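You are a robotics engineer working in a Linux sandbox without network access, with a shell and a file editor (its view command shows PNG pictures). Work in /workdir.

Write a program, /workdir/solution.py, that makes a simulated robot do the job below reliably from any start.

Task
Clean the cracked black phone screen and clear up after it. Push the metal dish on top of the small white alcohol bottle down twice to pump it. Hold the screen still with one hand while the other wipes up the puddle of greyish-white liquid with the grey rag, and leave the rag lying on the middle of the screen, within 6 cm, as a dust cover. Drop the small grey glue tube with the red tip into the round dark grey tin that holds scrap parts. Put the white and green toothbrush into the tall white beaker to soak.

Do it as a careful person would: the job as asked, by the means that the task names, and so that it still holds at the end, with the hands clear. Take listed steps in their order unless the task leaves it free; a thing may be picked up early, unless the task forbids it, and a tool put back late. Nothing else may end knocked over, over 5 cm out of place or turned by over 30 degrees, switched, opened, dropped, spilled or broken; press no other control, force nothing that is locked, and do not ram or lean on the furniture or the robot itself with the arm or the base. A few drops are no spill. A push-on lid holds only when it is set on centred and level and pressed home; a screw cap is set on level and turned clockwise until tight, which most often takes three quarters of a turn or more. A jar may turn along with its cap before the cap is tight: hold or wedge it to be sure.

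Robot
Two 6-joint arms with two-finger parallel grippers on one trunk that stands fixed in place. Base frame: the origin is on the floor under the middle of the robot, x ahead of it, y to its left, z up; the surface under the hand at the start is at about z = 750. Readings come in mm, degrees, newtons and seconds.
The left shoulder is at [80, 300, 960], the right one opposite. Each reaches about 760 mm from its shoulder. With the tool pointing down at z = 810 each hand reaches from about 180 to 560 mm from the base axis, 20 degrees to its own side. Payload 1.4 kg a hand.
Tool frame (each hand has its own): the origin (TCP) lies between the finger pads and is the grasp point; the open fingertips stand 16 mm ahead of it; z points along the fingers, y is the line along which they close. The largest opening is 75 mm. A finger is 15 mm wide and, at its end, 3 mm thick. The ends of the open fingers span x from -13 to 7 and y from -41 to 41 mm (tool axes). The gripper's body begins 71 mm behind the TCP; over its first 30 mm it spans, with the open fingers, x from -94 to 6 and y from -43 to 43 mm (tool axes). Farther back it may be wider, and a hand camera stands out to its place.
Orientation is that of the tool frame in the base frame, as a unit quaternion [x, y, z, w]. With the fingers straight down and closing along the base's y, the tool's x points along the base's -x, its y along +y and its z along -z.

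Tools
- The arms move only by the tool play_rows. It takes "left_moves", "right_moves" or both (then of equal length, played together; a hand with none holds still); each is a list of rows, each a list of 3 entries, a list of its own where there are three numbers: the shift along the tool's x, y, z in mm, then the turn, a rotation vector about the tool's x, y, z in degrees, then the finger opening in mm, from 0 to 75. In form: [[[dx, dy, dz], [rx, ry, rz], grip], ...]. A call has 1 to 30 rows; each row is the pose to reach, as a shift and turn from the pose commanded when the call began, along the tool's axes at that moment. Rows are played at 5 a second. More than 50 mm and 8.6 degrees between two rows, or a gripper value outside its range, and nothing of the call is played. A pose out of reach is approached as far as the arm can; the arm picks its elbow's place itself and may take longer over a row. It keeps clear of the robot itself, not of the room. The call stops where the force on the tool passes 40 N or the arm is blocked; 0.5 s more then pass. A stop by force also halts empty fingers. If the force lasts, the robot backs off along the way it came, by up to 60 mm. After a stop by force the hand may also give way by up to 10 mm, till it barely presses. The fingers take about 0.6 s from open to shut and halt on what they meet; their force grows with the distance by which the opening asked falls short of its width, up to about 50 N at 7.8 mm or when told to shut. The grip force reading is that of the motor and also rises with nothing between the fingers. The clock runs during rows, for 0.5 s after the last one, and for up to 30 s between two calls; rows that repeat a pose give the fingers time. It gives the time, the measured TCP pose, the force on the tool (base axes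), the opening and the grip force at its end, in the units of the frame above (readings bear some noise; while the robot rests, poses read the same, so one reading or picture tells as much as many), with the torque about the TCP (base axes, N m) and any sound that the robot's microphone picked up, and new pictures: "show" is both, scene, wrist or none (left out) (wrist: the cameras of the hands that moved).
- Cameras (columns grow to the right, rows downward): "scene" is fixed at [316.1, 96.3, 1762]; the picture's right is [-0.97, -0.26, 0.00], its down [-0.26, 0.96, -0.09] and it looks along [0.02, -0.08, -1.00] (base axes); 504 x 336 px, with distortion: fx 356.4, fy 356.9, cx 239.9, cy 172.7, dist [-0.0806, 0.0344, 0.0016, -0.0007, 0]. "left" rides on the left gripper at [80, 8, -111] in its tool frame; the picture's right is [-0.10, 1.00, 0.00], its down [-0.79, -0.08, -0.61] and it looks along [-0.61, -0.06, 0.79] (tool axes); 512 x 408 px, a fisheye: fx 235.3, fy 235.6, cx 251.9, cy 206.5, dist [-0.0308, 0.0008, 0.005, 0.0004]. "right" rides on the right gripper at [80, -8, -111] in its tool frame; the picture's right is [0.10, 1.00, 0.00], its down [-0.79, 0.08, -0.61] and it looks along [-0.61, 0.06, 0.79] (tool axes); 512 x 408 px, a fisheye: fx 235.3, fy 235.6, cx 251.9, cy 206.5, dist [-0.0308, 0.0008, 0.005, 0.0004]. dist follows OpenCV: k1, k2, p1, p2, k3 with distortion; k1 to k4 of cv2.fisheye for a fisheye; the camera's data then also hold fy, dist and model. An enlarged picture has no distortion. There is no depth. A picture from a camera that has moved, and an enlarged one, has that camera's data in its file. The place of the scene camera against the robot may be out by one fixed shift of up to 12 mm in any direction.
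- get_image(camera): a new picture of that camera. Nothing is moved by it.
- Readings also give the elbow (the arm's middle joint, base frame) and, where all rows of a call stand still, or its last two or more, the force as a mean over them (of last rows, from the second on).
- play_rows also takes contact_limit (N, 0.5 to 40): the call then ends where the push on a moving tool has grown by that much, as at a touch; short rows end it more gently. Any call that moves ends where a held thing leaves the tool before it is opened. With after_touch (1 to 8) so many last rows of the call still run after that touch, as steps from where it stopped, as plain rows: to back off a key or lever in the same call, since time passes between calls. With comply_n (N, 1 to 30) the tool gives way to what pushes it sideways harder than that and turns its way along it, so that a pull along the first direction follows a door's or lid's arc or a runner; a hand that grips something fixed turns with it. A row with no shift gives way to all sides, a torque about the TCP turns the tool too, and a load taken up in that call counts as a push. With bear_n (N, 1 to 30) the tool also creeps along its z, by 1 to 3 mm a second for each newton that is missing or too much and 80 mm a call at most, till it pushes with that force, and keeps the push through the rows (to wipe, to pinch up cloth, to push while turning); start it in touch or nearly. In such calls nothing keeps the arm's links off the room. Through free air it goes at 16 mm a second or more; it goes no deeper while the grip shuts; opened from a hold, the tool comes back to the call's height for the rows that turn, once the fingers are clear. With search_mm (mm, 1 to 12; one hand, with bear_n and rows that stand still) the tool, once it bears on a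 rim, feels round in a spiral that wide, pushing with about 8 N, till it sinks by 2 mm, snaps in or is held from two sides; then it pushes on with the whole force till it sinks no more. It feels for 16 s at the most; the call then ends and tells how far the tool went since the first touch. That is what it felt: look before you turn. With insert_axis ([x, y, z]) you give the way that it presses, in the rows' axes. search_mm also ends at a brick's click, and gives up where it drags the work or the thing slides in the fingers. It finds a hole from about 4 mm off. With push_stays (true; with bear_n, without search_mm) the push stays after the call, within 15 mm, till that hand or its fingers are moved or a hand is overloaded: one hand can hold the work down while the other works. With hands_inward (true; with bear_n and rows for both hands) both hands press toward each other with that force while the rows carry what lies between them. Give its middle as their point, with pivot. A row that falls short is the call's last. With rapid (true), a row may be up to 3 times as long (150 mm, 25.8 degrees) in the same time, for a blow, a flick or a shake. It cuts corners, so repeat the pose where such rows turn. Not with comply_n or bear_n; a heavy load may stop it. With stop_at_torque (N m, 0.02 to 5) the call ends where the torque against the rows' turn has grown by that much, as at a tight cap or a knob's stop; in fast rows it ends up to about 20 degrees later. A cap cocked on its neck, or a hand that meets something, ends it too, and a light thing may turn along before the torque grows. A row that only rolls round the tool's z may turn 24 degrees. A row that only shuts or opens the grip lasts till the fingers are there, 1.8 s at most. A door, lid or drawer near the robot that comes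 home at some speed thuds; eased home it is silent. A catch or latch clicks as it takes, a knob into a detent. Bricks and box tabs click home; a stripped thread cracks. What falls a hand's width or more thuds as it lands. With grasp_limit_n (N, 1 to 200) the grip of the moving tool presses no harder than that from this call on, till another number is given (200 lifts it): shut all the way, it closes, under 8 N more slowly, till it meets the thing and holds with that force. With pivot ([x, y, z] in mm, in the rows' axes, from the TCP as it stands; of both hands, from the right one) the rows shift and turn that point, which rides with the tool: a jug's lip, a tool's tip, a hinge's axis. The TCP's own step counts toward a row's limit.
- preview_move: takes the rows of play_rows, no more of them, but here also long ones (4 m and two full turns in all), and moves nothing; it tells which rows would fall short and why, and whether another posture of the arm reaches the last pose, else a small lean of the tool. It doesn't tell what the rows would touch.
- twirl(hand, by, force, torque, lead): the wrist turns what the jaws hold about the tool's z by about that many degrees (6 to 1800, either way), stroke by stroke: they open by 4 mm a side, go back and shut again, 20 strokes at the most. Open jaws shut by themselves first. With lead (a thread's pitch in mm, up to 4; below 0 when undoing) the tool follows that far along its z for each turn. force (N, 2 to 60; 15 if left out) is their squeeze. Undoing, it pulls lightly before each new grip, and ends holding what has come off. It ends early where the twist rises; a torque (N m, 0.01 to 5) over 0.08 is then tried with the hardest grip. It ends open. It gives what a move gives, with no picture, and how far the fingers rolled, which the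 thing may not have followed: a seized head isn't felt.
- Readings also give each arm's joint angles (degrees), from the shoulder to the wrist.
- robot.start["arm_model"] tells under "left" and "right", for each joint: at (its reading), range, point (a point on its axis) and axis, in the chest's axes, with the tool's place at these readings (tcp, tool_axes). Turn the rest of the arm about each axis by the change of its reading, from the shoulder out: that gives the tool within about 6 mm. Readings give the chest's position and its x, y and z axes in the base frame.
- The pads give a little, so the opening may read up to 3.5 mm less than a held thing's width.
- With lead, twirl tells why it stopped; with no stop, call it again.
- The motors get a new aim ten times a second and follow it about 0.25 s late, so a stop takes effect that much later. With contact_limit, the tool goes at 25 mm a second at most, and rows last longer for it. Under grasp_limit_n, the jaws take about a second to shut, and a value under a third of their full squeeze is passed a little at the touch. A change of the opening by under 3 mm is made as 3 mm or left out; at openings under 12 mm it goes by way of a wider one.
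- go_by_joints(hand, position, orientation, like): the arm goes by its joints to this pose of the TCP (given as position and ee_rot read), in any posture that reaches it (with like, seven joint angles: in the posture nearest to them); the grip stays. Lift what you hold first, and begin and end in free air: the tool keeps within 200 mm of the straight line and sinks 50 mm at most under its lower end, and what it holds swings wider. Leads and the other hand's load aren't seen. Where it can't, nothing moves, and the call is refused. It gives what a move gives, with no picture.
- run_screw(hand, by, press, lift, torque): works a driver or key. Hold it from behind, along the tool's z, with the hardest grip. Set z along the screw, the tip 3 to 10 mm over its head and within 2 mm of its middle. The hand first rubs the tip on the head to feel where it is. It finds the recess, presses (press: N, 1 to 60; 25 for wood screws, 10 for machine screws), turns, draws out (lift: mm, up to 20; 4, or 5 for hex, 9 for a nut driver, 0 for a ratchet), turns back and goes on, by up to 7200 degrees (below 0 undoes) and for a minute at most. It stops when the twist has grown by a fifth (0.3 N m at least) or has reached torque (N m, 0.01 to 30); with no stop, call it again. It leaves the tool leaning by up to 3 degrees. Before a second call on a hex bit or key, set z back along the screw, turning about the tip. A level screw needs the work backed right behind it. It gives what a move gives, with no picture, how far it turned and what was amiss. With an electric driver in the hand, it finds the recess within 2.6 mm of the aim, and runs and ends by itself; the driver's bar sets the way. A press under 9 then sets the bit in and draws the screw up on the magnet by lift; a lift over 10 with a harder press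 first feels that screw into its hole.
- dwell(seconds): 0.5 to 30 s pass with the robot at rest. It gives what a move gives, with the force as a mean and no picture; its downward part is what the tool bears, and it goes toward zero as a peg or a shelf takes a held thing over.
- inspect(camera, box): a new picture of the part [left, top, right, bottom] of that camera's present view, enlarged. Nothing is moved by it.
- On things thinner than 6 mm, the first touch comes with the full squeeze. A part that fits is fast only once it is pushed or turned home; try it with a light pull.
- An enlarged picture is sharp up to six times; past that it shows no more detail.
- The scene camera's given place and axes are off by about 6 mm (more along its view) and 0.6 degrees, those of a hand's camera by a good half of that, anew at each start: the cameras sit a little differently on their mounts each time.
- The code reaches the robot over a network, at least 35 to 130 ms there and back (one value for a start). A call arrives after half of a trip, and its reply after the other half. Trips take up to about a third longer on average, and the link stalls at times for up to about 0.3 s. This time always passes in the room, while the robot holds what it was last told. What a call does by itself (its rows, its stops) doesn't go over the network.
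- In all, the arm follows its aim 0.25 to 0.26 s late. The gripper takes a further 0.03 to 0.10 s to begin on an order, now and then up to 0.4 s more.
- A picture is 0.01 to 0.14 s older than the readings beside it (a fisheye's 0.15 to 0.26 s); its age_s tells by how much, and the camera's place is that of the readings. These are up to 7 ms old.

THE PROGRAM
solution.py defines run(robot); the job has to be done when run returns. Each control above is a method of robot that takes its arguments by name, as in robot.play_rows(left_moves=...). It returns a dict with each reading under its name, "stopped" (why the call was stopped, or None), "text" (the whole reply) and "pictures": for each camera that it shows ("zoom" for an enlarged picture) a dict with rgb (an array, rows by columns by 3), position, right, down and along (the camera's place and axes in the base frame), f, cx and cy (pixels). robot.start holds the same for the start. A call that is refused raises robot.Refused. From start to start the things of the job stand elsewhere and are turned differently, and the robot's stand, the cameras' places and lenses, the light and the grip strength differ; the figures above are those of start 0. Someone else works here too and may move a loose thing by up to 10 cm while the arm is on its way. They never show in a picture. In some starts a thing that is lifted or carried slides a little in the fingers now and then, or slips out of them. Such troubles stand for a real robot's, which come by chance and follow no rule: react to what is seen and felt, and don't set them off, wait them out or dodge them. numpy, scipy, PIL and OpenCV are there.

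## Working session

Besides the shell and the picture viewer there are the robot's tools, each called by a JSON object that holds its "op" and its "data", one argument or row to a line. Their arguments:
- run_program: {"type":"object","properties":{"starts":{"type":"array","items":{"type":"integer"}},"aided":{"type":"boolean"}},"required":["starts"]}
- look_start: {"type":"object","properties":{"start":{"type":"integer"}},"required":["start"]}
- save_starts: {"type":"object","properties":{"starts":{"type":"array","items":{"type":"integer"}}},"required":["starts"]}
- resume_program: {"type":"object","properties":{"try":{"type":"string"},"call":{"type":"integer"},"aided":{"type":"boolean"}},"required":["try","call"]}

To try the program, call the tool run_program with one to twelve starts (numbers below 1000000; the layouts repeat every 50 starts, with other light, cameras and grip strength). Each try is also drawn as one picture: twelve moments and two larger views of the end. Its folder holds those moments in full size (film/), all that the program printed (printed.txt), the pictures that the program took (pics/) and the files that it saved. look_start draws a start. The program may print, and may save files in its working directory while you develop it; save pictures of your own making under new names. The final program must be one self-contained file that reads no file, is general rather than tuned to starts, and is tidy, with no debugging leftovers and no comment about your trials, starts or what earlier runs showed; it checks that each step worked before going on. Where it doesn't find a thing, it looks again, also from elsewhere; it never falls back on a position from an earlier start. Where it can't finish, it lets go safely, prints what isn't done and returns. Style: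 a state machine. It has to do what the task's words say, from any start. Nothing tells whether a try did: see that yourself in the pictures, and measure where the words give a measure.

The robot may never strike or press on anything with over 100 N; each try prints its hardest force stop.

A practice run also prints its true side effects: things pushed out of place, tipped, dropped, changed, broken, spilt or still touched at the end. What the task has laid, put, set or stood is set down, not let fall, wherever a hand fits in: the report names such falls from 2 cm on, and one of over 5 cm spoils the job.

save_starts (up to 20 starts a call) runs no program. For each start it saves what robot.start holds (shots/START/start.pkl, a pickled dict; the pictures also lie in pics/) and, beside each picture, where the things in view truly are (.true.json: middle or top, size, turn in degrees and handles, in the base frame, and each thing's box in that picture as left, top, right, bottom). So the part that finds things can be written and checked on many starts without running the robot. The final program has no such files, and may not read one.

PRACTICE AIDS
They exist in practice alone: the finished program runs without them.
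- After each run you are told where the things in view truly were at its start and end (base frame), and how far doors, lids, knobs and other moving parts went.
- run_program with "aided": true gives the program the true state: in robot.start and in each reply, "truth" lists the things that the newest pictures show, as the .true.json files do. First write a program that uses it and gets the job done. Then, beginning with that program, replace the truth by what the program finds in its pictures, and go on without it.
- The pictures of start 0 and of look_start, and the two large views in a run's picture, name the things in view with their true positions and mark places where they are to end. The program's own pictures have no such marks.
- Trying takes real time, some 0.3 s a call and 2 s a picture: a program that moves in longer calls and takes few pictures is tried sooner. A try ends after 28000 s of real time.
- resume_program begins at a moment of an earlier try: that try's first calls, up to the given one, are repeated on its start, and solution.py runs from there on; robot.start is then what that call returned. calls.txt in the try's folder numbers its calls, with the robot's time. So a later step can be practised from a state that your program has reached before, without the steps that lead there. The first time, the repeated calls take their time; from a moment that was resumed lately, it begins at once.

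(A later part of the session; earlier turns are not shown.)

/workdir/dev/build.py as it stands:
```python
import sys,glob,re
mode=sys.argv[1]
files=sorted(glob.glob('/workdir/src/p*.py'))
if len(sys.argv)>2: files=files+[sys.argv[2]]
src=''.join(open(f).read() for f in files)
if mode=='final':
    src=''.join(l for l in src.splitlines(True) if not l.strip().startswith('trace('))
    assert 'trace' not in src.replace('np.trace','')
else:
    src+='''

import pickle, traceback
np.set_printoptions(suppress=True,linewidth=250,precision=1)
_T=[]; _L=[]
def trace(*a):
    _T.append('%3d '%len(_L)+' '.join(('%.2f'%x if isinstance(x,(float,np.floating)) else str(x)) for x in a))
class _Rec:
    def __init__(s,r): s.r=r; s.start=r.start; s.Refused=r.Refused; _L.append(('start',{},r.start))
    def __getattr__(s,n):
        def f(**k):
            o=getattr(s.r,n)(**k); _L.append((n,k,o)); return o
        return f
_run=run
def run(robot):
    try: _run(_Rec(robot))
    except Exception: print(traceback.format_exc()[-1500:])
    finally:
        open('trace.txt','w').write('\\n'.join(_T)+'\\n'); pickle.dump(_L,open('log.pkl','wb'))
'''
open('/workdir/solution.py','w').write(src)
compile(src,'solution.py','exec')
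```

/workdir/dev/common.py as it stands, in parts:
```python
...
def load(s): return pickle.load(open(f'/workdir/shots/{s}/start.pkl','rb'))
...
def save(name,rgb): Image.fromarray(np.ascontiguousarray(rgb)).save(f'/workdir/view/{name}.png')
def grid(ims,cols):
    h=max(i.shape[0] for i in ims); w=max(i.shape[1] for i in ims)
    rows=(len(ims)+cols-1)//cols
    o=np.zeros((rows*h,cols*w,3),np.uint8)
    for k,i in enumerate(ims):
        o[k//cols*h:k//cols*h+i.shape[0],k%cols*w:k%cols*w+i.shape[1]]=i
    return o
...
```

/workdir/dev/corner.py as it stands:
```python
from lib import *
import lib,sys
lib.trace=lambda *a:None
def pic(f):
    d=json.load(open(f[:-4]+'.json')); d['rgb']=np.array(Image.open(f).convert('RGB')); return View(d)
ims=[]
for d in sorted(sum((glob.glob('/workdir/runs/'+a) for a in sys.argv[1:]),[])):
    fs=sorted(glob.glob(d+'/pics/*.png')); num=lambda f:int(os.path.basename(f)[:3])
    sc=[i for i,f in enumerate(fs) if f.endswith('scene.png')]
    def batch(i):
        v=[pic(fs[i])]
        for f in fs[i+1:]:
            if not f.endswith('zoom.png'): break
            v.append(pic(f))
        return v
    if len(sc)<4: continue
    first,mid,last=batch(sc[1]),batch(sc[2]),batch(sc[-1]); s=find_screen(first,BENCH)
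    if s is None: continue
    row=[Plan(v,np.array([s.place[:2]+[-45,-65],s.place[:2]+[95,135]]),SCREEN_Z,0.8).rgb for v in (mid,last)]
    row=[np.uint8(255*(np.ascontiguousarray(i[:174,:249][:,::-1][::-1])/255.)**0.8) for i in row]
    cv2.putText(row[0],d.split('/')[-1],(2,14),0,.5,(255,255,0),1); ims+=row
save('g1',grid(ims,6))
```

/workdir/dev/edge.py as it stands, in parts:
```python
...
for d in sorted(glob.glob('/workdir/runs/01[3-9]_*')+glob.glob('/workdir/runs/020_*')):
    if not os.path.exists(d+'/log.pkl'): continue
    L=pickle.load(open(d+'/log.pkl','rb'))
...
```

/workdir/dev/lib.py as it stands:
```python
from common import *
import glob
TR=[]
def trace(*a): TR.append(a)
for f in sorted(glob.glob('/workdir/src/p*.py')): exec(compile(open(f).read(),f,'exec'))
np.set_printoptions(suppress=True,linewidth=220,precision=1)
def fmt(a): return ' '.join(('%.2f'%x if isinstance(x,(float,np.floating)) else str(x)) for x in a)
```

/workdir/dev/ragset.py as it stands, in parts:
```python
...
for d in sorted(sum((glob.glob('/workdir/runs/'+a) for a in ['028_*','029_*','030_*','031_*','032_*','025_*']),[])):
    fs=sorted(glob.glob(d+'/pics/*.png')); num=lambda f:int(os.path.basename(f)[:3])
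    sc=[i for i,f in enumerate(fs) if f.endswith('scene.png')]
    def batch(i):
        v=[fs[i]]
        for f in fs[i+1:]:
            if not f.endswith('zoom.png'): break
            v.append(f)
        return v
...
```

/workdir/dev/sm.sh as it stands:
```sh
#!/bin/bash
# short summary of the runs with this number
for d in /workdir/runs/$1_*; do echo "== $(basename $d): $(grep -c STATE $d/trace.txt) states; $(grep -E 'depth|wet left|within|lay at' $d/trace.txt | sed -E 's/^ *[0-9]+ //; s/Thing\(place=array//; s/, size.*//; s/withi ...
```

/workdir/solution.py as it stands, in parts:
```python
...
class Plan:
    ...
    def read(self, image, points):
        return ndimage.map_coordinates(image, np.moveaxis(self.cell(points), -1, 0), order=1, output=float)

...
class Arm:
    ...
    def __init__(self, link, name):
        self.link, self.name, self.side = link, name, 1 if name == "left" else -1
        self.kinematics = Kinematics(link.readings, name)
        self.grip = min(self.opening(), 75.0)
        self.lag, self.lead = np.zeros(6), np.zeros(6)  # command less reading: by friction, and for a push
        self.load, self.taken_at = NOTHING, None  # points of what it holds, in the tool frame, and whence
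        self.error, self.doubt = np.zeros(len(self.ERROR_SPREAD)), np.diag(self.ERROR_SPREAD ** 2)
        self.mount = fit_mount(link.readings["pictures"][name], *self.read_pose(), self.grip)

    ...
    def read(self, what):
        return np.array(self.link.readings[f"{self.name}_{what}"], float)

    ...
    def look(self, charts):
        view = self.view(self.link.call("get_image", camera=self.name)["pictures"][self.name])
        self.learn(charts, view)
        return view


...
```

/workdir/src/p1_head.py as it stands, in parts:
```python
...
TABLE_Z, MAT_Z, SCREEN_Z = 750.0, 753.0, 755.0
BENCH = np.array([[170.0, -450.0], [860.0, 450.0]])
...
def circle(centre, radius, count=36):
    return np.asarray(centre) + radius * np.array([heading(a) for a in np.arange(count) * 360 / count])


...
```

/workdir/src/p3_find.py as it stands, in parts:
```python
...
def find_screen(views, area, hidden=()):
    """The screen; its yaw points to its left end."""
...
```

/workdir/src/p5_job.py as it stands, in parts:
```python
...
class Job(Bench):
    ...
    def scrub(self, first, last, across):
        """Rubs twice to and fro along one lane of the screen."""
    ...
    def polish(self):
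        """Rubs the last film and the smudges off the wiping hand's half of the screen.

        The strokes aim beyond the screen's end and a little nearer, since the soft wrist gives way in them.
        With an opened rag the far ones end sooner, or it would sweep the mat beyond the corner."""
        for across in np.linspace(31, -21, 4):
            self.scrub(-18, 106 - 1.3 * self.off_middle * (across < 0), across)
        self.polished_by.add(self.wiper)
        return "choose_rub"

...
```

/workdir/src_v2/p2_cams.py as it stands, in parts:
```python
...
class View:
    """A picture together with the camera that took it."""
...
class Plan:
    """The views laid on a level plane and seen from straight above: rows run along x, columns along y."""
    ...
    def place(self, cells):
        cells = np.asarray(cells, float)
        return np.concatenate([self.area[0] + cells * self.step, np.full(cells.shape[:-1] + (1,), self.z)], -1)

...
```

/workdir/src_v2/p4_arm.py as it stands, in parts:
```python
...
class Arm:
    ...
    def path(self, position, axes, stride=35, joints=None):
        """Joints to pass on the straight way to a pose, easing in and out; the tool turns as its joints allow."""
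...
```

```bash
cd /workdir/dev; cp ../final_v2.py ../solution.py; ./sm.sh 035; grep -E "TROUBLE|STATE" ../runs/035_start46/trace.txt | tr '\n' ';' | cut -c1-1500; echo; python3 - <<'EOF'
from lib import *
ims=[]
for d in sorted(glob.glob('/workdir/runs/035_*')):
    L=pickle.load(open(d+'/log.pkl','rb'))
    k=[i for i in range(1,len(L)-1) if L[i][0]=='get_image' and L[i][1]['camera']=='left' and 'bear_n' in L[i-1][1]]
    for i in k[:2]:
        a=np.uint8(255*(cv2.resize(L[i][2]['pictures']['left']['rgb'][60:300,90:390],(384,308))/255.)**0.7); cv2.putText(a,d[-2:],(2,14),0,.5,(255,255,0),1); ims.append(a)
save('g2',grid(ims,4))
EOF
python3 corner.py '035_*'
```

```text
== 035_start42: 26 states; wet left 0;
== 035_start45: 26 states; wet left 0;
== 035_start46: 40 states; wet left 0;
123 TROUBLE play_rows was refused (row 1 steps farther than a row can; nothing moved)
180 TROUBLE play_rows was refused (row 1 steps farther than a row can; nothing moved)
== 035_start47: 26 states; wet left 0;
  1 STATE choose;  1 STATE survey; 10 STATE tick_off; 10 STATE choose; 10 STATE clean_screen; 10 STATE take_rag; 18 STATE hold_screen; 26 STATE choose_rub; 26 STATE wipe; 46 STATE choose_rub; 46 STATE polish; 66 STATE choose_rub; 66 STATE check_dry; 69 STATE choose_rub; 69 STATE lay_rag; 84 STATE tick_off; 84 STATE choose; 84 STATE change_hands; 84 STATE take_rag; 93 STATE hold_screen;101 STATE choose_rub;101 STATE polish;123 TROUBLE play_rows was refused (row 1 steps farther than a row can; nothing moved);123 STATE recover;134 STATE choose;134 STATE change_hands;134 STATE take_rag;150 STATE hold_screen;158 STATE choose_rub;158 STATE polish;180 TROUBLE play_rows was refused (row 1 steps farther than a row can; nothing moved);180 STATE recover;191 STATE choose;191 STATE change_hands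;191 STATE take_rag;207 STATE hold_screen;215 STATE choose_rub;215 STATE polish;239 STATE choose_rub;239 STATE lay_rag;254 STATE tick_off;254 STATE choose;
```

View /workdir/view/g2.png

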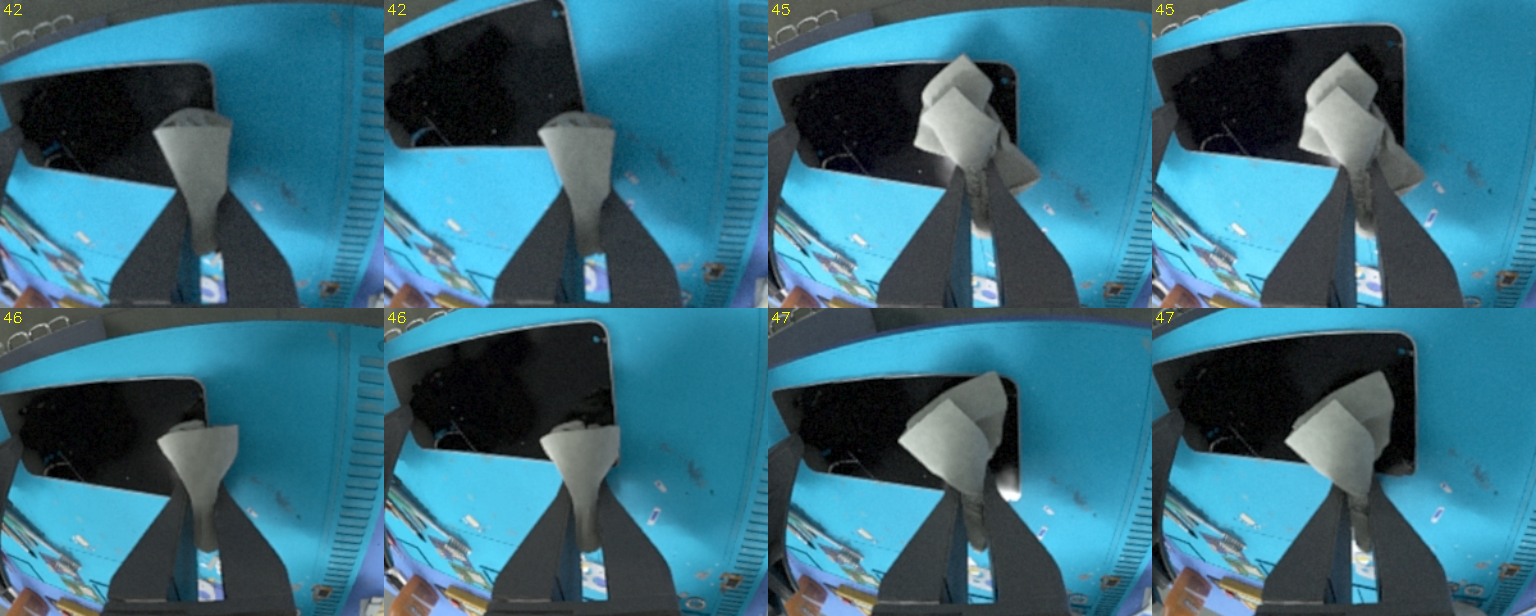

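```bash
cd /workdir; python3 - <<'EOF'
def sub(f,a,b):
    s=open(f).read(); assert s.count(a)==1,(f,a); open(f,'w').write(s.replace(a,b))
f='src/p5_job.py'
sub(f,'''        With an opened rag the far ones end sooner, or it would sweep the mat beyond the corner."""
        for across in np.linspace(31, -21, 4):
            self.scrub(-18, 106 - 1.3 * self.off_middle * (across < 0), across)
''','''        The far ones end sooner, so that the rag keeps off the small parts on the mat beyond the corner."""
        for across, last in ((31, 106), (15, 104), (-1, 90), (-16, 82)):
            self.scrub(-18, last, across)
''')
EOF
cd dev; python3 build.py final; cp ../solution.py ../final_v3.py; diff ../final_v2.py ../final_v3.py; python3 -m pyflakes ../solution.py 2>/dev/null; awk 'length>120' ../solution.py
```

```text
86a87
>     length: float = 0.0  # of the rag, which changes its shape
578c579,580
<     grey = (cv2.GaussianBlur(plan.colours.pale, (0, 0), 1.0) > 0.5) & plan.seen
---
>     glare = ndimage.binary_dilation(opened(plan.colours.light > 1.1, 3), iterations=4)
>     grey = (cv2.GaussianBlur(plan.colours.pale, (0, 0), 1.0) > 0.5) & plan.seen & ~glare
592c594,595
<             best, thickest = Thing(points.mean(0), yaw_of(longest)), depth.max()
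---
>             length = np.sqrt(12) * np.std(points[:, :2] @ longest)
>             best, thickest = Thing(points.mean(0), yaw_of(longest), length), depth.max()
1184,1185c1187,1189
<         """The fingers close across the folded rag's shorter side."""
<         options = []
---
>         """The fingers close across the rag's shorter side. If it has flopped open they take it toward the end that
>         will point away from the robot, so that little of it trails over the small parts beyond the screen."""
>         options, excess = [], np.clip(rag.length - 62, 0, 16) * heading(rag.yaw)
1187c1191
<             reach = Reach(0 * UP, MAT_Z + 8, attitude(rag.yaw + spin, tilt), 62)
---
>             reach = Reach(excess * np.cos(np.radians(spin)), MAT_Z + 8, attitude(rag.yaw + spin, tilt), 62)
1303a1308
>         self.off_middle = 0.0  # how far from its middle the rag is held
1398,1399c1403,1404
<         position, axes = arm.pose()
<         arm.grasp(position + box_points([-32, 32], [-22, 22], [-8, 24]) @ axes.T, 200, 30)
---
>         (position, axes), self.off_middle = arm.pose(), np.linalg.norm(reach.offset)
>         arm.grasp(position + box_points([-32, 32 + 2 * self.off_middle], [-22, 22], [-8, 24]) @ axes.T, 200, 30)
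1462,1464c1467,1470
<         The strokes aim beyond the screen's end and a little nearer, since the soft wrist gives way in them."""
<         for across in np.linspace(31, -21, 4):
<             self.scrub(-18, 106, across)
---
>         The strokes aim beyond the screen's end and a little nearer, since the soft wrist gives way in them.
>         The far ones end sooner, so that the rag keeps off the small parts on the mat beyond the corner."""
>         for across, last in ((31, 106), (15, 104), (-1, 90), (-16, 82)):
>             self.scrub(-18, last, across)
1487,1488c1493,1494
<         arm.move(*self.over_screen(0, -6, 35))
<         arm.move(*self.over_screen(0, -6, 7), stride=10)
---
>         arm.move(*self.over_screen(0, -6 - self.off_middle, 35))
>         arm.move(*self.over_screen(0, -6 - self.off_middle, 7), stride=10)
```

{"op": "run_program", "data": {
  "starts": [142,144,146]
}}

```text
start 142: the program ran to its end; ended at 482 s after 283 calls; force stops 0; side effects: chip was pushed out of place; picture: runs/036_start142/film.png
truly, at the start (base frame, mm): alcohol dish middle [625.0, 75.0, 843.0], slid to -0.0 (shut 0.0, open 7.0); grey cleaning rag middle [283.0, -149.0, 767.0], its own corners [[252.0, -135.0, 762.0], [267.0, -123.0, 756.0], [258.0, -134.0, 756.0], [260.0, -149.0, 755.0]], 30% lying open; cracked phone screen middle [297.0, -37.0, 754.0], turned -93.0 degrees; small glue tube middle [286.0, 132.0, 754.0], turned 179.0 degrees; scrap tin middle [350.0, 235.0, 768.0], turned -90.0 degrees; cleaning brush middle [408.0, -174.0, 761.0], turned 45.0 degrees; waste water beaker middle [515.0, 70.0, 811.0], turned -90.0 degrees; flux syringe middle [380.0, -267.0, 759.0], turned 26.0 degrees; cross precision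 screwdriver middle [387.0, -240.0, 759.0], turned 26.0 degrees; flux brush middle [402.0, -244.0, 756.0], turned 26.0 degrees; dead camera module middle [350.0, 252.0, 757.0], turned -90.0 degrees; dead camera module middle [358.0, 235.0, 757.0], turned -70.0 degrees; steel probe middle [398.0, -224.0, 755.0], turned 18.0 degrees; tweezer leaf middle [339.0, -229.0, 757.0], turned to -0.0 degrees (shut 0.0, open 3.0); nylon pry stick middle [402.0, -210.0, 754.0], turned 26.0 degrees; dead camera module middle [350.0, 218.0, 757.0], turned -50.0 degrees
truly, at the end (base frame, mm): alcohol dish middle [631.0, 71.0, 843.0], slid to -0.0 (shut 0.0, open 7.0); grey cleaning rag middle [302.0, -43.0, 773.0], its own corners [[274.0, -28.0, 771.0], [296.0, -19.0, 764.0], [284.0, -21.0, 761.0], [283.0, -29.0, 759.0]], 26% lying open; cracked phone screen middle [304.0, -38.0, 754.0], turned -93.0 degrees; small glue tube middle [348.0, 230.0, 761.0], turned 164.0 degrees; scrap tin middle [350.0, 235.0, 768.0], turned -90.0 degrees; cleaning brush middle [519.0, 74.0, 819.0], turned -143.0 degrees; waste water beaker middle [515.0, 70.0, 811.0], turned -90.0 degrees; microscope head middle [417.0, 520.0, 961.0], slid to 30.0 (shut 0.0, open 30.0); focus knob middle [472.0, 488.0, 962.0], turned to 269.8 degrees (shut 0.0, open 270.0); heat switch middle [300.0, -425.0, 811.0], turned to -9.0 degrees (shut -9.0, open 9.0); vacuum switch middle [300.0, -455.0, 811.0], turned to -9.0 degrees (shut -9.0, open 9.0); dead camera module middle [350.0, 252.0, 757.0], turned -90.0 degrees; flux syringe middle [380.0, -267.0, 759.0], turned 26.0 degrees; dead camera module middle [358.0, 235.0, 757.0], turned -70.0 degrees; cross precision screwdriver middle [387.0, -240.0, 759.0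], turned 26.0 degrees; tweezer leaf middle [339.0, -229.0, 757.0], turned to -0.0 degrees (shut 0.0, open 3.0)
truly, parts that move: alcohol dish slides from 0 (shut) to 7 (open) mm: -0 at the start, -0 to 7 on the way, -0 at the end; tweezer leaf turns from 0 (shut) to 3 (open) degrees: -0 at the start, -0 to -0 on the way, -0 at the end; microscope head slides from 0 (shut) to 30 (open) mm: 30 at the start, 30 to 30 on the way, 30 at the end; focus knob turns from 0 (shut) to 270 (open) degrees: 269.8 at the start, 269.8 to 269.8 on the way, 269.8 at the end; heat switch turns from -9 (shut) to 9 (open) degrees: -9 at the start, -9 to -9 on the way, -9 at the end; vacuum switch turns from -9 (shut) to 9 (open) degrees: -9 at the start, -9 to -9 on the way, -9 at the end; flip phone lid turns from 0 (shut) to 160 (open) degrees: -0 at the start, -0 to -0 on the way, -0 at the end
The job is done.

start 144: the program ran to its end; ended at 507 s after 280 calls; force stops 0; side effects: none; picture: runs/036_start144/film.png
truly, at the start (base frame, mm): alcohol dish middle [675.0, 25.0, 843.0], slid to -0.0 (shut 0.0, open 7.0); grey cleaning rag middle [333.0, -199.0, 767.0], its own corners [[302.0, -185.0, 762.0], [317.0, -173.0, 756.0], [308.0, -184.0, 756.0], [310.0, -199.0, 755.0]], 30% lying open; cracked phone screen middle [347.0, -87.0, 754.0], turned -93.0 degrees; small glue tube middle [386.0, 96.0, 754.0], turned 165.0 degrees; scrap tin middle [400.0, 185.0, 768.0], turned -90.0 degrees; cleaning brush middle [458.0, -224.0, 761.0], turned 45.0 degrees; waste water beaker middle [565.0, 20.0, 811.0], turned -90.0 degrees; cross precision screwdriver middle [437.0, -290.0, 759.0], turned 26.0 degrees; flux syringe middle [430.0, -317.0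, 759.0], turned 26.0 degrees; tweezer leaf middle [389.0, -279.0, 757.0], turned to -0.0 degrees (shut 0.0, open 3.0); black tweezers middle [387.0, -282.0, 754.0], turned -132.0 degrees; flux brush middle [452.0, -294.0, 756.0], turned 26.0 degrees; steel probe middle [448.0, -274.0, 755.0], turned 18.0 degrees; nylon pry stick middle [452.0, -260.0, 754.0], turned 26.0 degrees; dead camera module middle [400.0, 202.0, 757.0], turned -90.0 degrees; dead camera module middle [408.0, 185.0, 757.0], turned -70.0 degrees
truly, at the end (base frame, mm): alcohol dish middle [679.0, 22.0, 843.0], slid to -0.0 (shut 0.0, open 7.0); grey cleaning rag middle [347.0, -94.0, 775.0], its own corners [[316.0, -81.0, 782.0], [347.0, -73.0, 777.0], [330.0, -68.0, 768.0], [332.0, -74.0, 759.0]], 27% lying open; cracked phone screen middle [348.0, -89.0, 754.0], turned -94.0 degrees; small glue tube middle [398.0, 181.0, 761.0], turned 158.0 degrees; scrap tin middle [400.0, 185.0, 768.0], turned -90.0 degrees; cleaning brush middle [568.0, 25.0, 819.0], turned -145.0 degrees; waste water beaker middle [565.0, 20.0, 811.0], turned -90.0 degrees; microscope head middle [467.0, 470.0, 961.0], slid to 30.0 (shut 0.0, open 30.0); focus knob middle [522.0, 438.0, 962.0], turned to 269.8 degrees (shut 0.0, open 270.0); heat switch middle [350.0, -475.0, 811.0], turned to -9.0 degrees (shut -9.0, open 9.0); vacuum switch middle [350.0, -505.0, 811.0], turned to -9.0 degrees (shut -9.0, open 9.0); tweezer leaf middle [389.0, -279.0, 757.0], turned to -0.0 degrees (shut 0.0, open 3.0); black tweezers middle [387.0, -282.0, 754.0], turned -132.0 degrees; cross precision screwdriver middle [437.0, -290.0, 759.0], turned 26.0 degrees; flux syringe middle [430.0, -317.0, 759.0], turned 26.0 degrees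; flux brush middle [452.0, -294.0, 756.0], turned 26.0 degrees
truly, parts that move: alcohol dish slides from 0 (shut) to 7 (open) mm: -0 at the start, -0 to 7 on the way, -0 at the end; tweezer leaf turns from 0 (shut) to 3 (open) degrees: -0 at the start, -0 to -0 on the way, -0 at the end; heat switch turns from -9 (shut) to 9 (open) degrees: -9 at the start, -9 to -9 on the way, -9 at the end; microscope head slides from 0 (shut) to 30 (open) mm: 30 at the start, 30 to 30 on the way, 30 at the end; focus knob turns from 0 (shut) to 270 (open) degrees: 269.8 at the start, 269.8 to 269.8 on the way, 269.8 at the end; vacuum switch turns from -9 (shut) to 9 (open) degrees: -9 at the start, -9 to -9 on the way, -9 at the end; flip phone lid turns from 0 (shut) to 160 (open) degrees: -0 at the start, -0 to -0 on the way, -0 at the end
The job is done.

start 146: the program ran to its end; ended at 461 s after 250 calls; force stops 0; side effects: none; picture: runs/036_start146/film.png
truly, at the start (base frame, mm): alcohol dish middle [625.0, 75.0, 843.0], slid to -0.0 (shut 0.0, open 7.0); grey cleaning rag middle [283.0, -149.0, 767.0], its own corners [[252.0, -135.0, 762.0], [267.0, -123.0, 756.0], [258.0, -134.0, 756.0], [260.0, -149.0, 755.0]], 30% lying open; cracked phone screen middle [297.0, -37.0, 754.0], turned -93.0 degrees; small glue tube middle [325.0, 143.0, 754.0], turned -167.0 degrees; scrap tin middle [350.0, 235.0, 768.0], turned -90.0 degrees; cleaning brush middle [408.0, -174.0, 761.0], turned 45.0 degrees; waste water beaker middle [515.0, 70.0, 811.0], turned -90.0 degrees; flux syringe middle [380.0, -267.0, 759.0], turned 26.0 degrees; cross precision screwdriver middle [387.0, -240.0, 759.0], turned 26.0 degrees; flux brush middle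 [402.0, -244.0, 756.0], turned 26.0 degrees; steel probe middle [398.0, -224.0, 755.0], turned 18.0 degrees; dead camera module middle [350.0, 252.0, 757.0], turned -90.0 degrees; tweezer leaf middle [339.0, -229.0, 757.0], turned to -0.0 degrees (shut 0.0, open 3.0); dead camera module middle [358.0, 235.0, 757.0], turned -70.0 degrees; nylon pry stick middle [402.0, -210.0, 754.0], turned 26.0 degrees; star precision screwdriver middle [500.0, -345.0, 755.0], turned -6.0 degrees
truly, at the end (base frame, mm): alcohol dish middle [632.0, 71.0, 843.0], slid to -0.0 (shut 0.0, open 7.0); grey cleaning rag middle [306.0, -47.0, 765.0], its own corners [[263.0, -23.0, 760.0], [266.0, -35.0, 763.0], [337.0, -16.0, 775.0], [335.0, -37.0, 757.0]], 50% lying open; cracked phone screen middle [303.0, -39.0, 754.0], turned -94.0 degrees; small glue tube middle [349.0, 230.0, 761.0], turned 159.0 degrees; scrap tin middle [350.0, 235.0, 768.0], turned -90.0 degrees; cleaning brush middle [522.0, 71.0, 819.0], turned -132.0 degrees; waste water beaker middle [515.0, 70.0, 811.0], turned -90.0 degrees; microscope head middle [417.0, 520.0, 961.0], slid to 30.0 (shut 0.0, open 30.0); focus knob middle [472.0, 488.0, 962.0], turned to 269.8 degrees (shut 0.0, open 270.0); heat switch middle [300.0, -425.0, 811.0], turned to -9.0 degrees (shut -9.0, open 9.0); vacuum switch middle [300.0, -455.0, 811.0], turned to -9.0 degrees (shut -9.0, open 9.0); dead camera module middle [350.0, 252.0, 757.0], turned -90.0 degrees; flux syringe middle [380.0, -267.0, 759.0], turned 26.0 degrees; cross precision screwdriver middle [387.0, -240.0, 759.0], turned 26.0 degrees; tweezer leaf middle [339.0, -229.0, 757.0], turned to -0.0 degrees (shut 0.0, open 3.0); dead camera module middle [359.0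, 236.0, 757.0], turned -69.0 degrees
truly, parts that move: alcohol dish slides from 0 (shut) to 7 (open) mm: -0 at the start, -0 to 7 on the way, -0 at the end; tweezer leaf turns from 0 (shut) to 3 (open) degrees: -0 at the start, -0 to -0 on the way, -0 at the end; microscope head slides from 0 (shut) to 30 (open) mm: 30 at the start, 30 to 30 on the way, 30 at the end; focus knob turns from 0 (shut) to 270 (open) degrees: 269.8 at the start, 269.8 to 269.8 on the way, 269.8 at the end; heat switch turns from -9 (shut) to 9 (open) degrees: -9 at the start, -9 to -9 on the way, -9 at the end; vacuum switch turns from -9 (shut) to 9 (open) degrees: -9 at the start, -9 to -9 on the way, -9 at the end; flip phone lid turns from 0 (shut) to 160 (open) degrees: -0 at the start, -0 to -0 on the way, -0 at the end
The job is done.
```

```bash
cd /workdir/dev; cat > diffs.py <<'EOF'
from lib import *
import lib,sys
lib.trace=lambda *a:None
def pic(f):
    d=json.load(open(f[:-4]+'.json')); d['rgb']=np.array(Image.open(f).convert('RGB')); return View(d)
ims=[]
for d in sorted(glob.glob('/workdir/runs/'+sys.argv[1])):
    fs=sorted(glob.glob(d+'/pics/*.png')); num=lambda f:int(os.path.basename(f)[:3])
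    sc=[i for i,f in enumerate(fs) if f.endswith('scene.png')]
    def batch(i):
        v=[pic(fs[i])]
        for f in fs[i+1:]:
            if not f.endswith('zoom.png'): break
            v.append(pic(f))
        return v
    s=find_screen(batch(sc[1]),BENCH).place[:2]
    for i in sc[1:]:
        im=Plan(batch(i),np.array([s+[-60,-230.],s+[230,230]]),MAT_Z,0.9).rgb
        im=np.uint8(np.ascontiguousarray(im[:,::-1][::-1]))
        cv2.putText(im,os.path.basename(fs[i])[:3],(2,14),0,.5,(255,255,0),1); ims.append(im)
save('g1',grid(ims,3))
EOF
python3 diffs.py 036_start142; ls ../runs/036_start142/pics | grep png | grep -v zoom | tr '\n' ' '
```

```text
000_left.png 000_right.png 000_scene.png 004_scene.png 017_left.png 020_left.png 033_right.png 035_right.png 047_left.png 049_left.png 053_left.png 107_left.png 108_right.png 119_scene.png 131_left.png 134_left.png 142_right.png 144_right.png 148_right.png 182_scene.png 192_scene.png 203_left.png 205_left.png 214_left.png 216_left.png 222_left.png 224_scene.png 235_right.png 237_right.png 247_right.png 257_right.png 259_right.png 270_right.png 272_right.png 276_right.png 278_scene.png 289_right.png 291_right.png 300_scene.png 310_scene.png 
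```

View /workdir/view/g1.png

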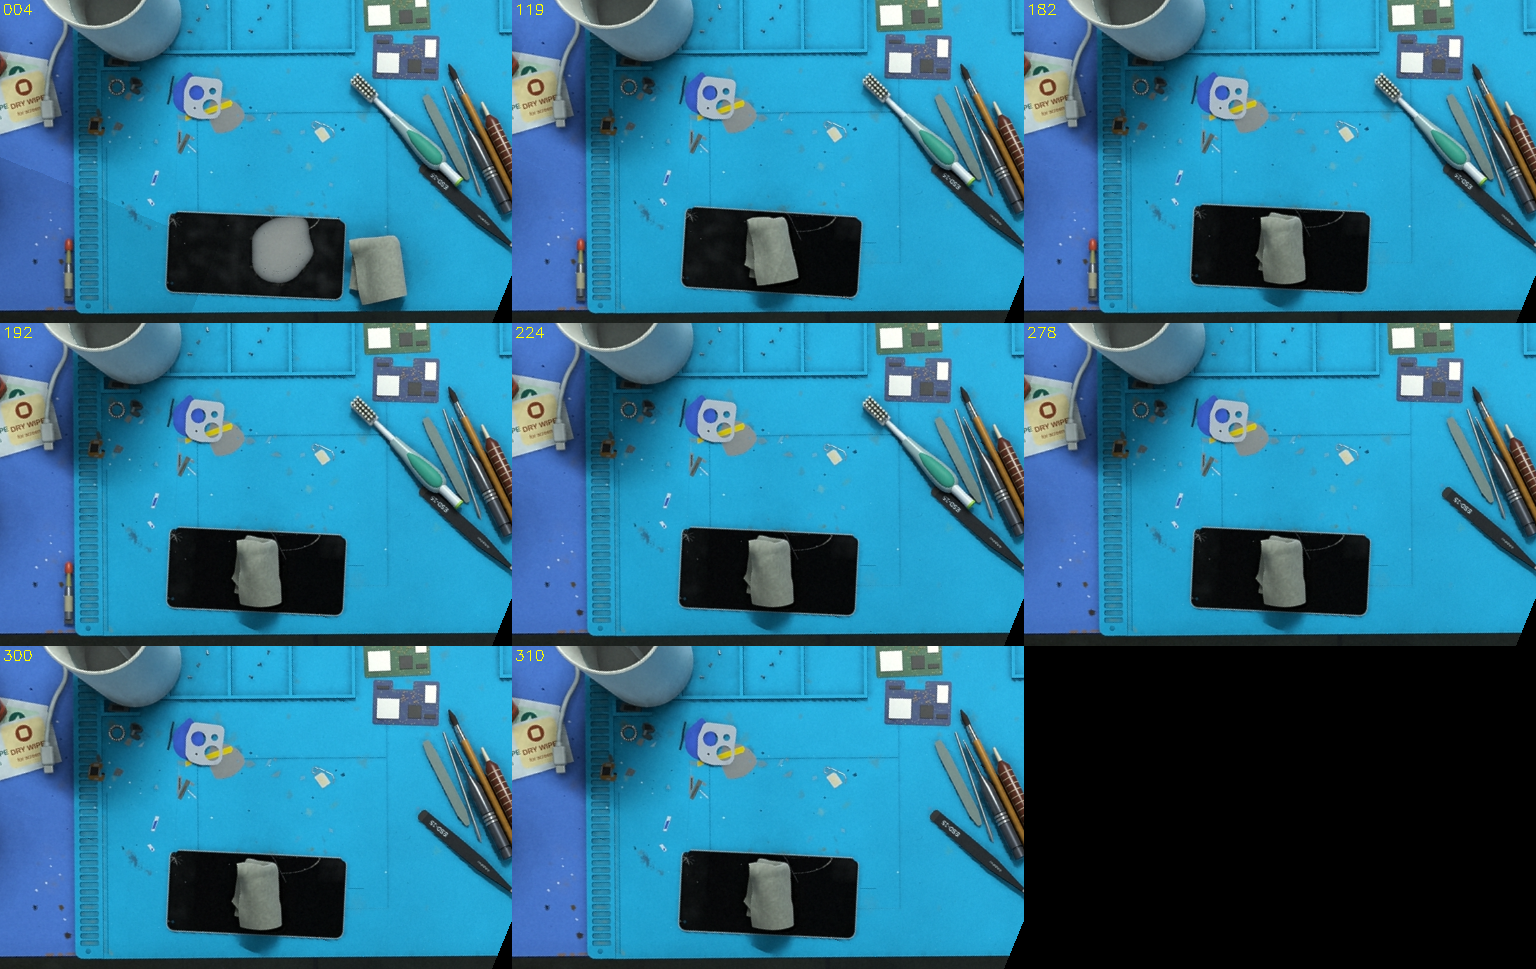

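```bash
cd /workdir/dev; python3 - <<'EOF'
from lib import *
import lib
lib.trace=lambda *a:None
def pic(f):
    d=json.load(open(f[:-4]+'.json')); d['rgb']=np.array(Image.open(f).convert('RGB')); return View(d)
d='/workdir/runs/036_start142'
fs=sorted(glob.glob(d+'/pics/*.png')); sc=[i for i,f in enumerate(fs) if f.endswith('scene.png')]
def batch(i):
    v=[pic(fs[i])]
    for f in fs[i+1:]:
        if not f.endswith('zoom.png'): break
        v.append(pic(f))
    return v
ims=[]
for i in (sc[-4],sc[-3],sc[-1]):
    im=Plan(batch(i),np.array([[380,-330.],[740,180]]),MAT_Z,1.0).rgb
    im=np.uint8(np.ascontiguousarray(im[:,::-1][::-1])); im=cv2.resize(im,(512,408))
    cv2.putText(im,os.path.basename(fs[i])[:3],(2,14),0,.5,(255,255,0),1); ims.append(im)
for n in ['259','270','272','276','289','291']:
    im=np.array(Image.open(d+'/pics/'+n+'_right.png').convert('RGB')); cv2.putText(im,n,(2,14),0,.5,(255,255,0),1); ims.append(im)
save('g1',grid(ims,3))
EOF
tail -95 ../runs/036_start142/calls.txt | awk '{printf "%s:%s:%s ", $1,$2,substr($4,1,3)}' | fold -w 220
```

```text
189:359.9:pla 190:360.0:get 191:364.0:pla 192:364.1:get 193:364.1:ins 194:364.2:ins 195:364.3:ins 196:364.4:ins 197:364.4:ins 198:364.5:ins 199:364.6:ins 200:364.6:ins 201:364.7:ins 202:371.0:pla 203:371.0:get 204:373.8:
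pla 205:373.8:get 206:376.2:pla 207:378.0:pla 208:380.8:pla 209:383.1:pla 210:384.8:pla 211:391.4:pla 212:392.4:pla 213:393.9:pla 214:394.0:get 215:396.7:pla 216:398.7:pla 217:400.2:pla 218:402.0:pla 219:403.8:pla 220:41
0.4:pla 221:415.2:pla 222:416.4:pla 223:416.4:get 224:418.9:pla 225:419.0:get 226:421.1:pla 227:422.3:pla 228:423.5:pla 229:424.7:pla 230:426.7:pla 231:429.2:pla 232:431.6:pla 233:434.3:pla 234:440.9:pla 235:440.9:get 23
6:442.7:pla 237:442.8:get 238:444.8:pla 239:446.0:pla 240:447.2:pla 241:447.2:get 242:453.2:pla 243:453.2:get 244:453.3:ins 245:453.4:ins 246:453.5:ins 247:453.5:ins 248:453.6:ins 249:453.7:ins 250:453.8:ins 251:453.8:in
s 252:453.9:ins 253:460.1:pla 254:460.1:get 255:461.9:pla 256:462.0:get 257:465.2:pla 258:467.6:pla 259:469.4:pla 260:470.9:pla 261:473.5:pla 262:475.0:pla 263:480.4:pla 264:480.4:get 265:480.5:ins 266:480.6:ins 267:480.
9:ins 268:481.0:ins 269:481.0:ins 270:481.1:ins 271:481.2:ins 272:481.2:ins 273:481.3:ins 274:481.4:get 275:481.5:ins 276:481.6:ins 277:481.6:ins 278:481.7:ins 279:481.8:ins 280:481.9:ins 281:481.9:ins 282:482.0:ins 283:
482.1:ins 
```

View /workdir/view/g1.png

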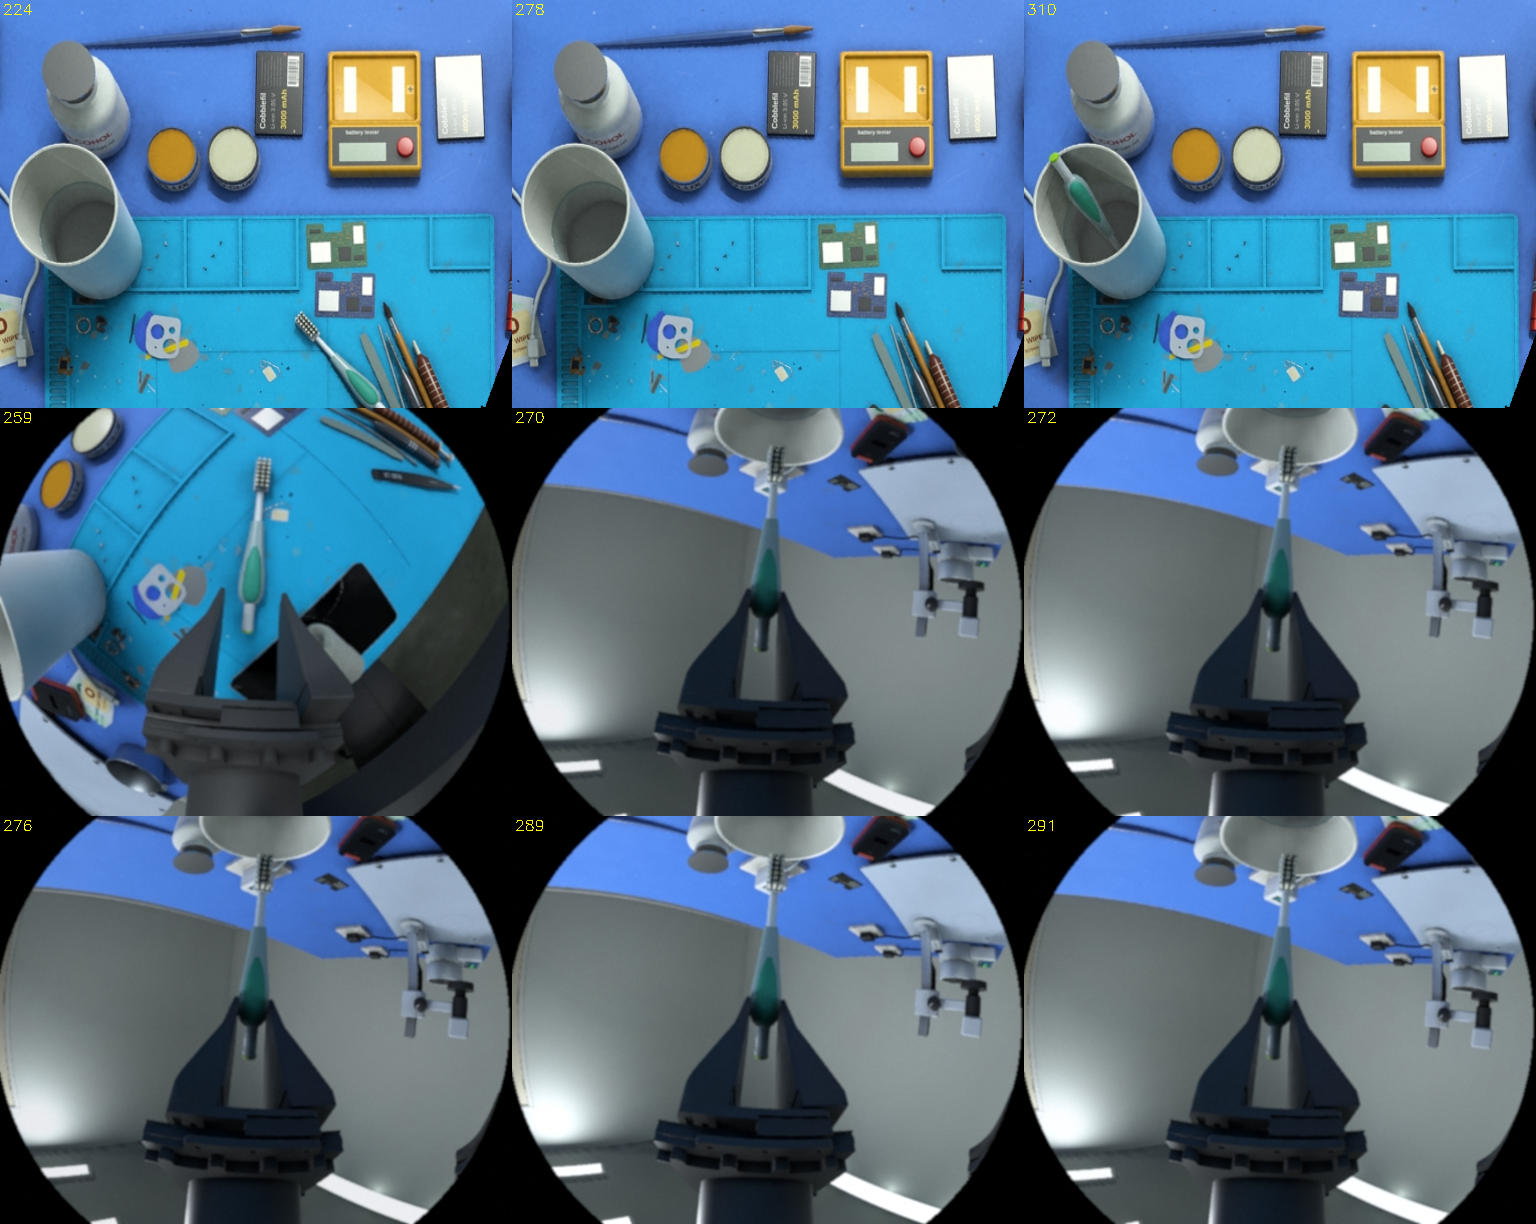

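```bash
cd /workdir/dev; python3 - <<'EOF'
from lib import *
import lib
lib.trace=lambda *a:None
def pic(f):
    d=json.load(open(f[:-4]+'.json')); d['rgb']=np.array(Image.open(f).convert('RGB')); return View(d)
d='/workdir/runs/036_start142'
fs=sorted(glob.glob(d+'/pics/*.png')); sc=[i for i,f in enumerate(fs) if f.endswith('scene.png')]
def batch(i):
    v=[pic(fs[i])]
    for f in fs[i+1:]:
        if not f.endswith('zoom.png'): break
        v.append(pic(f))
    return v
A=np.array([[320,-190.],[480,120]])
P=[Plan(batch(i),A,MAT_Z,0.405).rgb[::-1,::-1].astype(float) for i in (sc[1],sc[-4],sc[-3],sc[-1])]
ims=[np.uint8(P[1]),np.uint8(P[2])]
for a,b in ((0,1),(1,2)):
    g=lambda x:cv2.GaussianBlur(x,(0,0),1.5)-cv2.GaussianBlur(x,(0,0),15)
    ims.append(np.uint8(np.clip(128+2.5*(g(P[b])-g(P[a])),0,255)))
save('g1',grid(ims,2))
EOF
grep -h -o '"name": "chip"[^}]*' ../runs/*/pics/*.true.json ../shots/*/pics/*.true.json 2>/dev/null | head -5
```

```text
(no output)
```

View /workdir/view/g1.png

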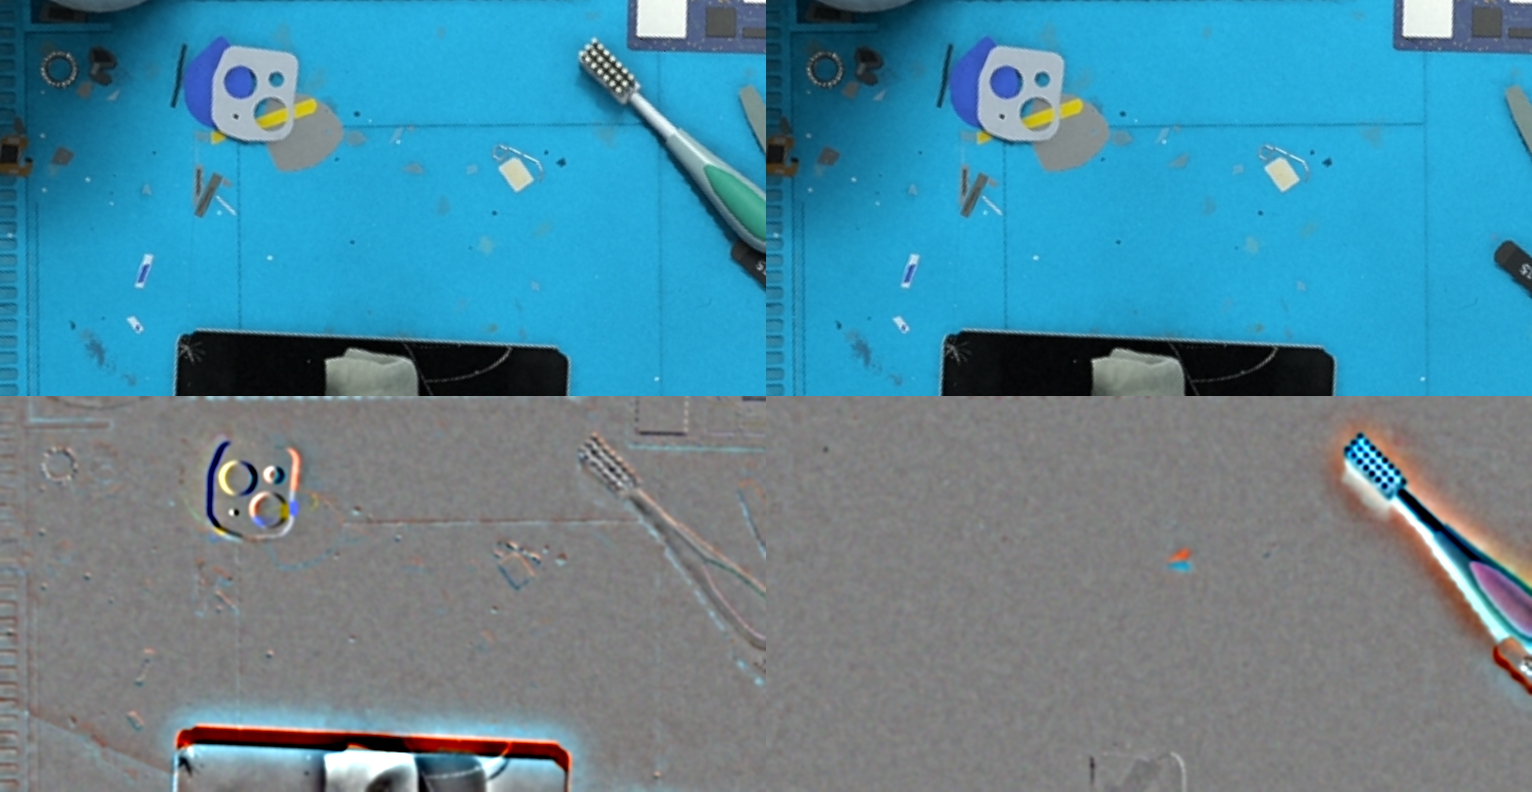

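```bash
cd /workdir/dev; cat > specks.py <<'EOF'
from lib import *
import lib,sys
lib.trace=lambda *a:None
def pic(f):
    d=json.load(open(f[:-4]+'.json')); d['rgb']=np.array(Image.open(f).convert('RGB')); return View(d)
ims=[]
for d in sorted(sum((glob.glob('/workdir/runs/'+a) for a in sys.argv[1:]),[])):
    fs=sorted(glob.glob(d+'/pics/*.png')); sc=[i for i,f in enumerate(fs) if f.endswith('scene.png')]
    def batch(i):
        v=[pic(fs[i])]
        for f in fs[i+1:]:
            if not f.endswith('zoom.png'): break
            v.append(pic(f))
        return v
    v=batch(sc[1]); s=find_screen(v,BENCH).place[:2]
    p=Plan(v,np.array([s+[20,-150.],s+[200,105]]),MAT_Z,1.0)
    rgb=p.rgb
    odd=np.linalg.norm(cv2.GaussianBlur(np.float32(rgb)-cv2.medianBlur(rgb,21),(0,0),1.2),axis=-1)
    mat=p.colours.mat>0.9
    print(d[-8:],'noise',np.percentile(odd[mat],[50,80,90]),'chip',odd[94:104,134:144].max())
    m=odd>9
    a=rgb[::-1,::-1].copy(); b=np.repeat(np.uint8(m*255)[::-1,::-1,None],3,2).copy()
    cv2.circle(b,(255-139,180-98),9,(255,0,0),1)
    cv2.putText(a,d.split('start')[-1],(2,14),0,.5,(255,255,0),1); ims+=[a[:179,:254],b[:179,:254]]
save('g1',grid(ims,6))
EOF
python3 specks.py '036_*' '032_*' '025_start3[01]'; grep -h "lay at" ../runs/02[2-5]*/trace.txt | cut -c1-140 | tail -12
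```

```text
_start30 noise [ 2.1  8.5 19. ] chip 23.705618
_start31 noise [ 2.4  9.4 20.7] chip 27.111738
_start40 noise [ 2.   9.4 20.1] chip 24.155937
_start41 noise [ 2.2  9.3 20.5] chip 22.707132
_start42 noise [ 2.2  9.2 18.9] chip 24.121595
_start43 noise [ 1.6  7.3 15.8] chip 19.408682
_start44 noise [ 2.   9.6 20.6] chip 29.953968
_start45 noise [ 1.8  7.6 16.7] chip 18.06897
_start46 noise [ 2.   8.2 17.1] chip 25.938734
_start47 noise [ 1.8  8.5 18.4] chip 20.252506
_start48 noise [ 2.   8.  16.3] chip 26.120724
_start49 noise [ 3.1  9.9 20.3] chip 37.618538
start142 noise [ 2.1  9.1 19.9] chip 31.407103
start144 noise [ 2.   9.4 20.3] chip 32.487663
start146 noise [ 1.6  7.1 15.7] chip 16.407684
275 lay at Thing(place=array([498.3, -48.3, 762. ]), yaw=312) 2490
 98 lay at Thing(place=array([418.5, -98.6, 762. ]), yaw=96) 1832
133 lay at Thing(place=array([389.5,  74. , 762. ]), yaw=324) 2996
 73 lay at Thing(place=array([ 420.1, -101.6,  762. ]), yaw=276) 1977
116 lay at Thing(place=array([ 426.9, -126.3,  762. ]), yaw=114) 1710
 28 lay at Thing(place=array([ 465.2, -119.8,  762. ]), yaw=114, sure=True) 1947
 71 lay at Thing(place=array([458.8,  -8.6, 762. ]), yaw=102, sure=True) 2363
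 23 lay at Thing(place=array([ 420.1, -101.4,  762. ]), yaw=276, sure=True) 1970
 72 lay at Thing(place=array([381.8,  44.6, 762. ]), yaw=324, sure=True) 1911
 31 lay at Thing(place=array([ 418.6, -102.8,  762. ]), yaw=96, sure=True) 1713
 74 lay at Thing(place=array([ 427.5, -131.5,  762. ]), yaw=114, sure=True) 1333
 27 lay at Thing(place=array([409. ,  -5.4, 762. ]), yaw=312, sure=True) 1296
```

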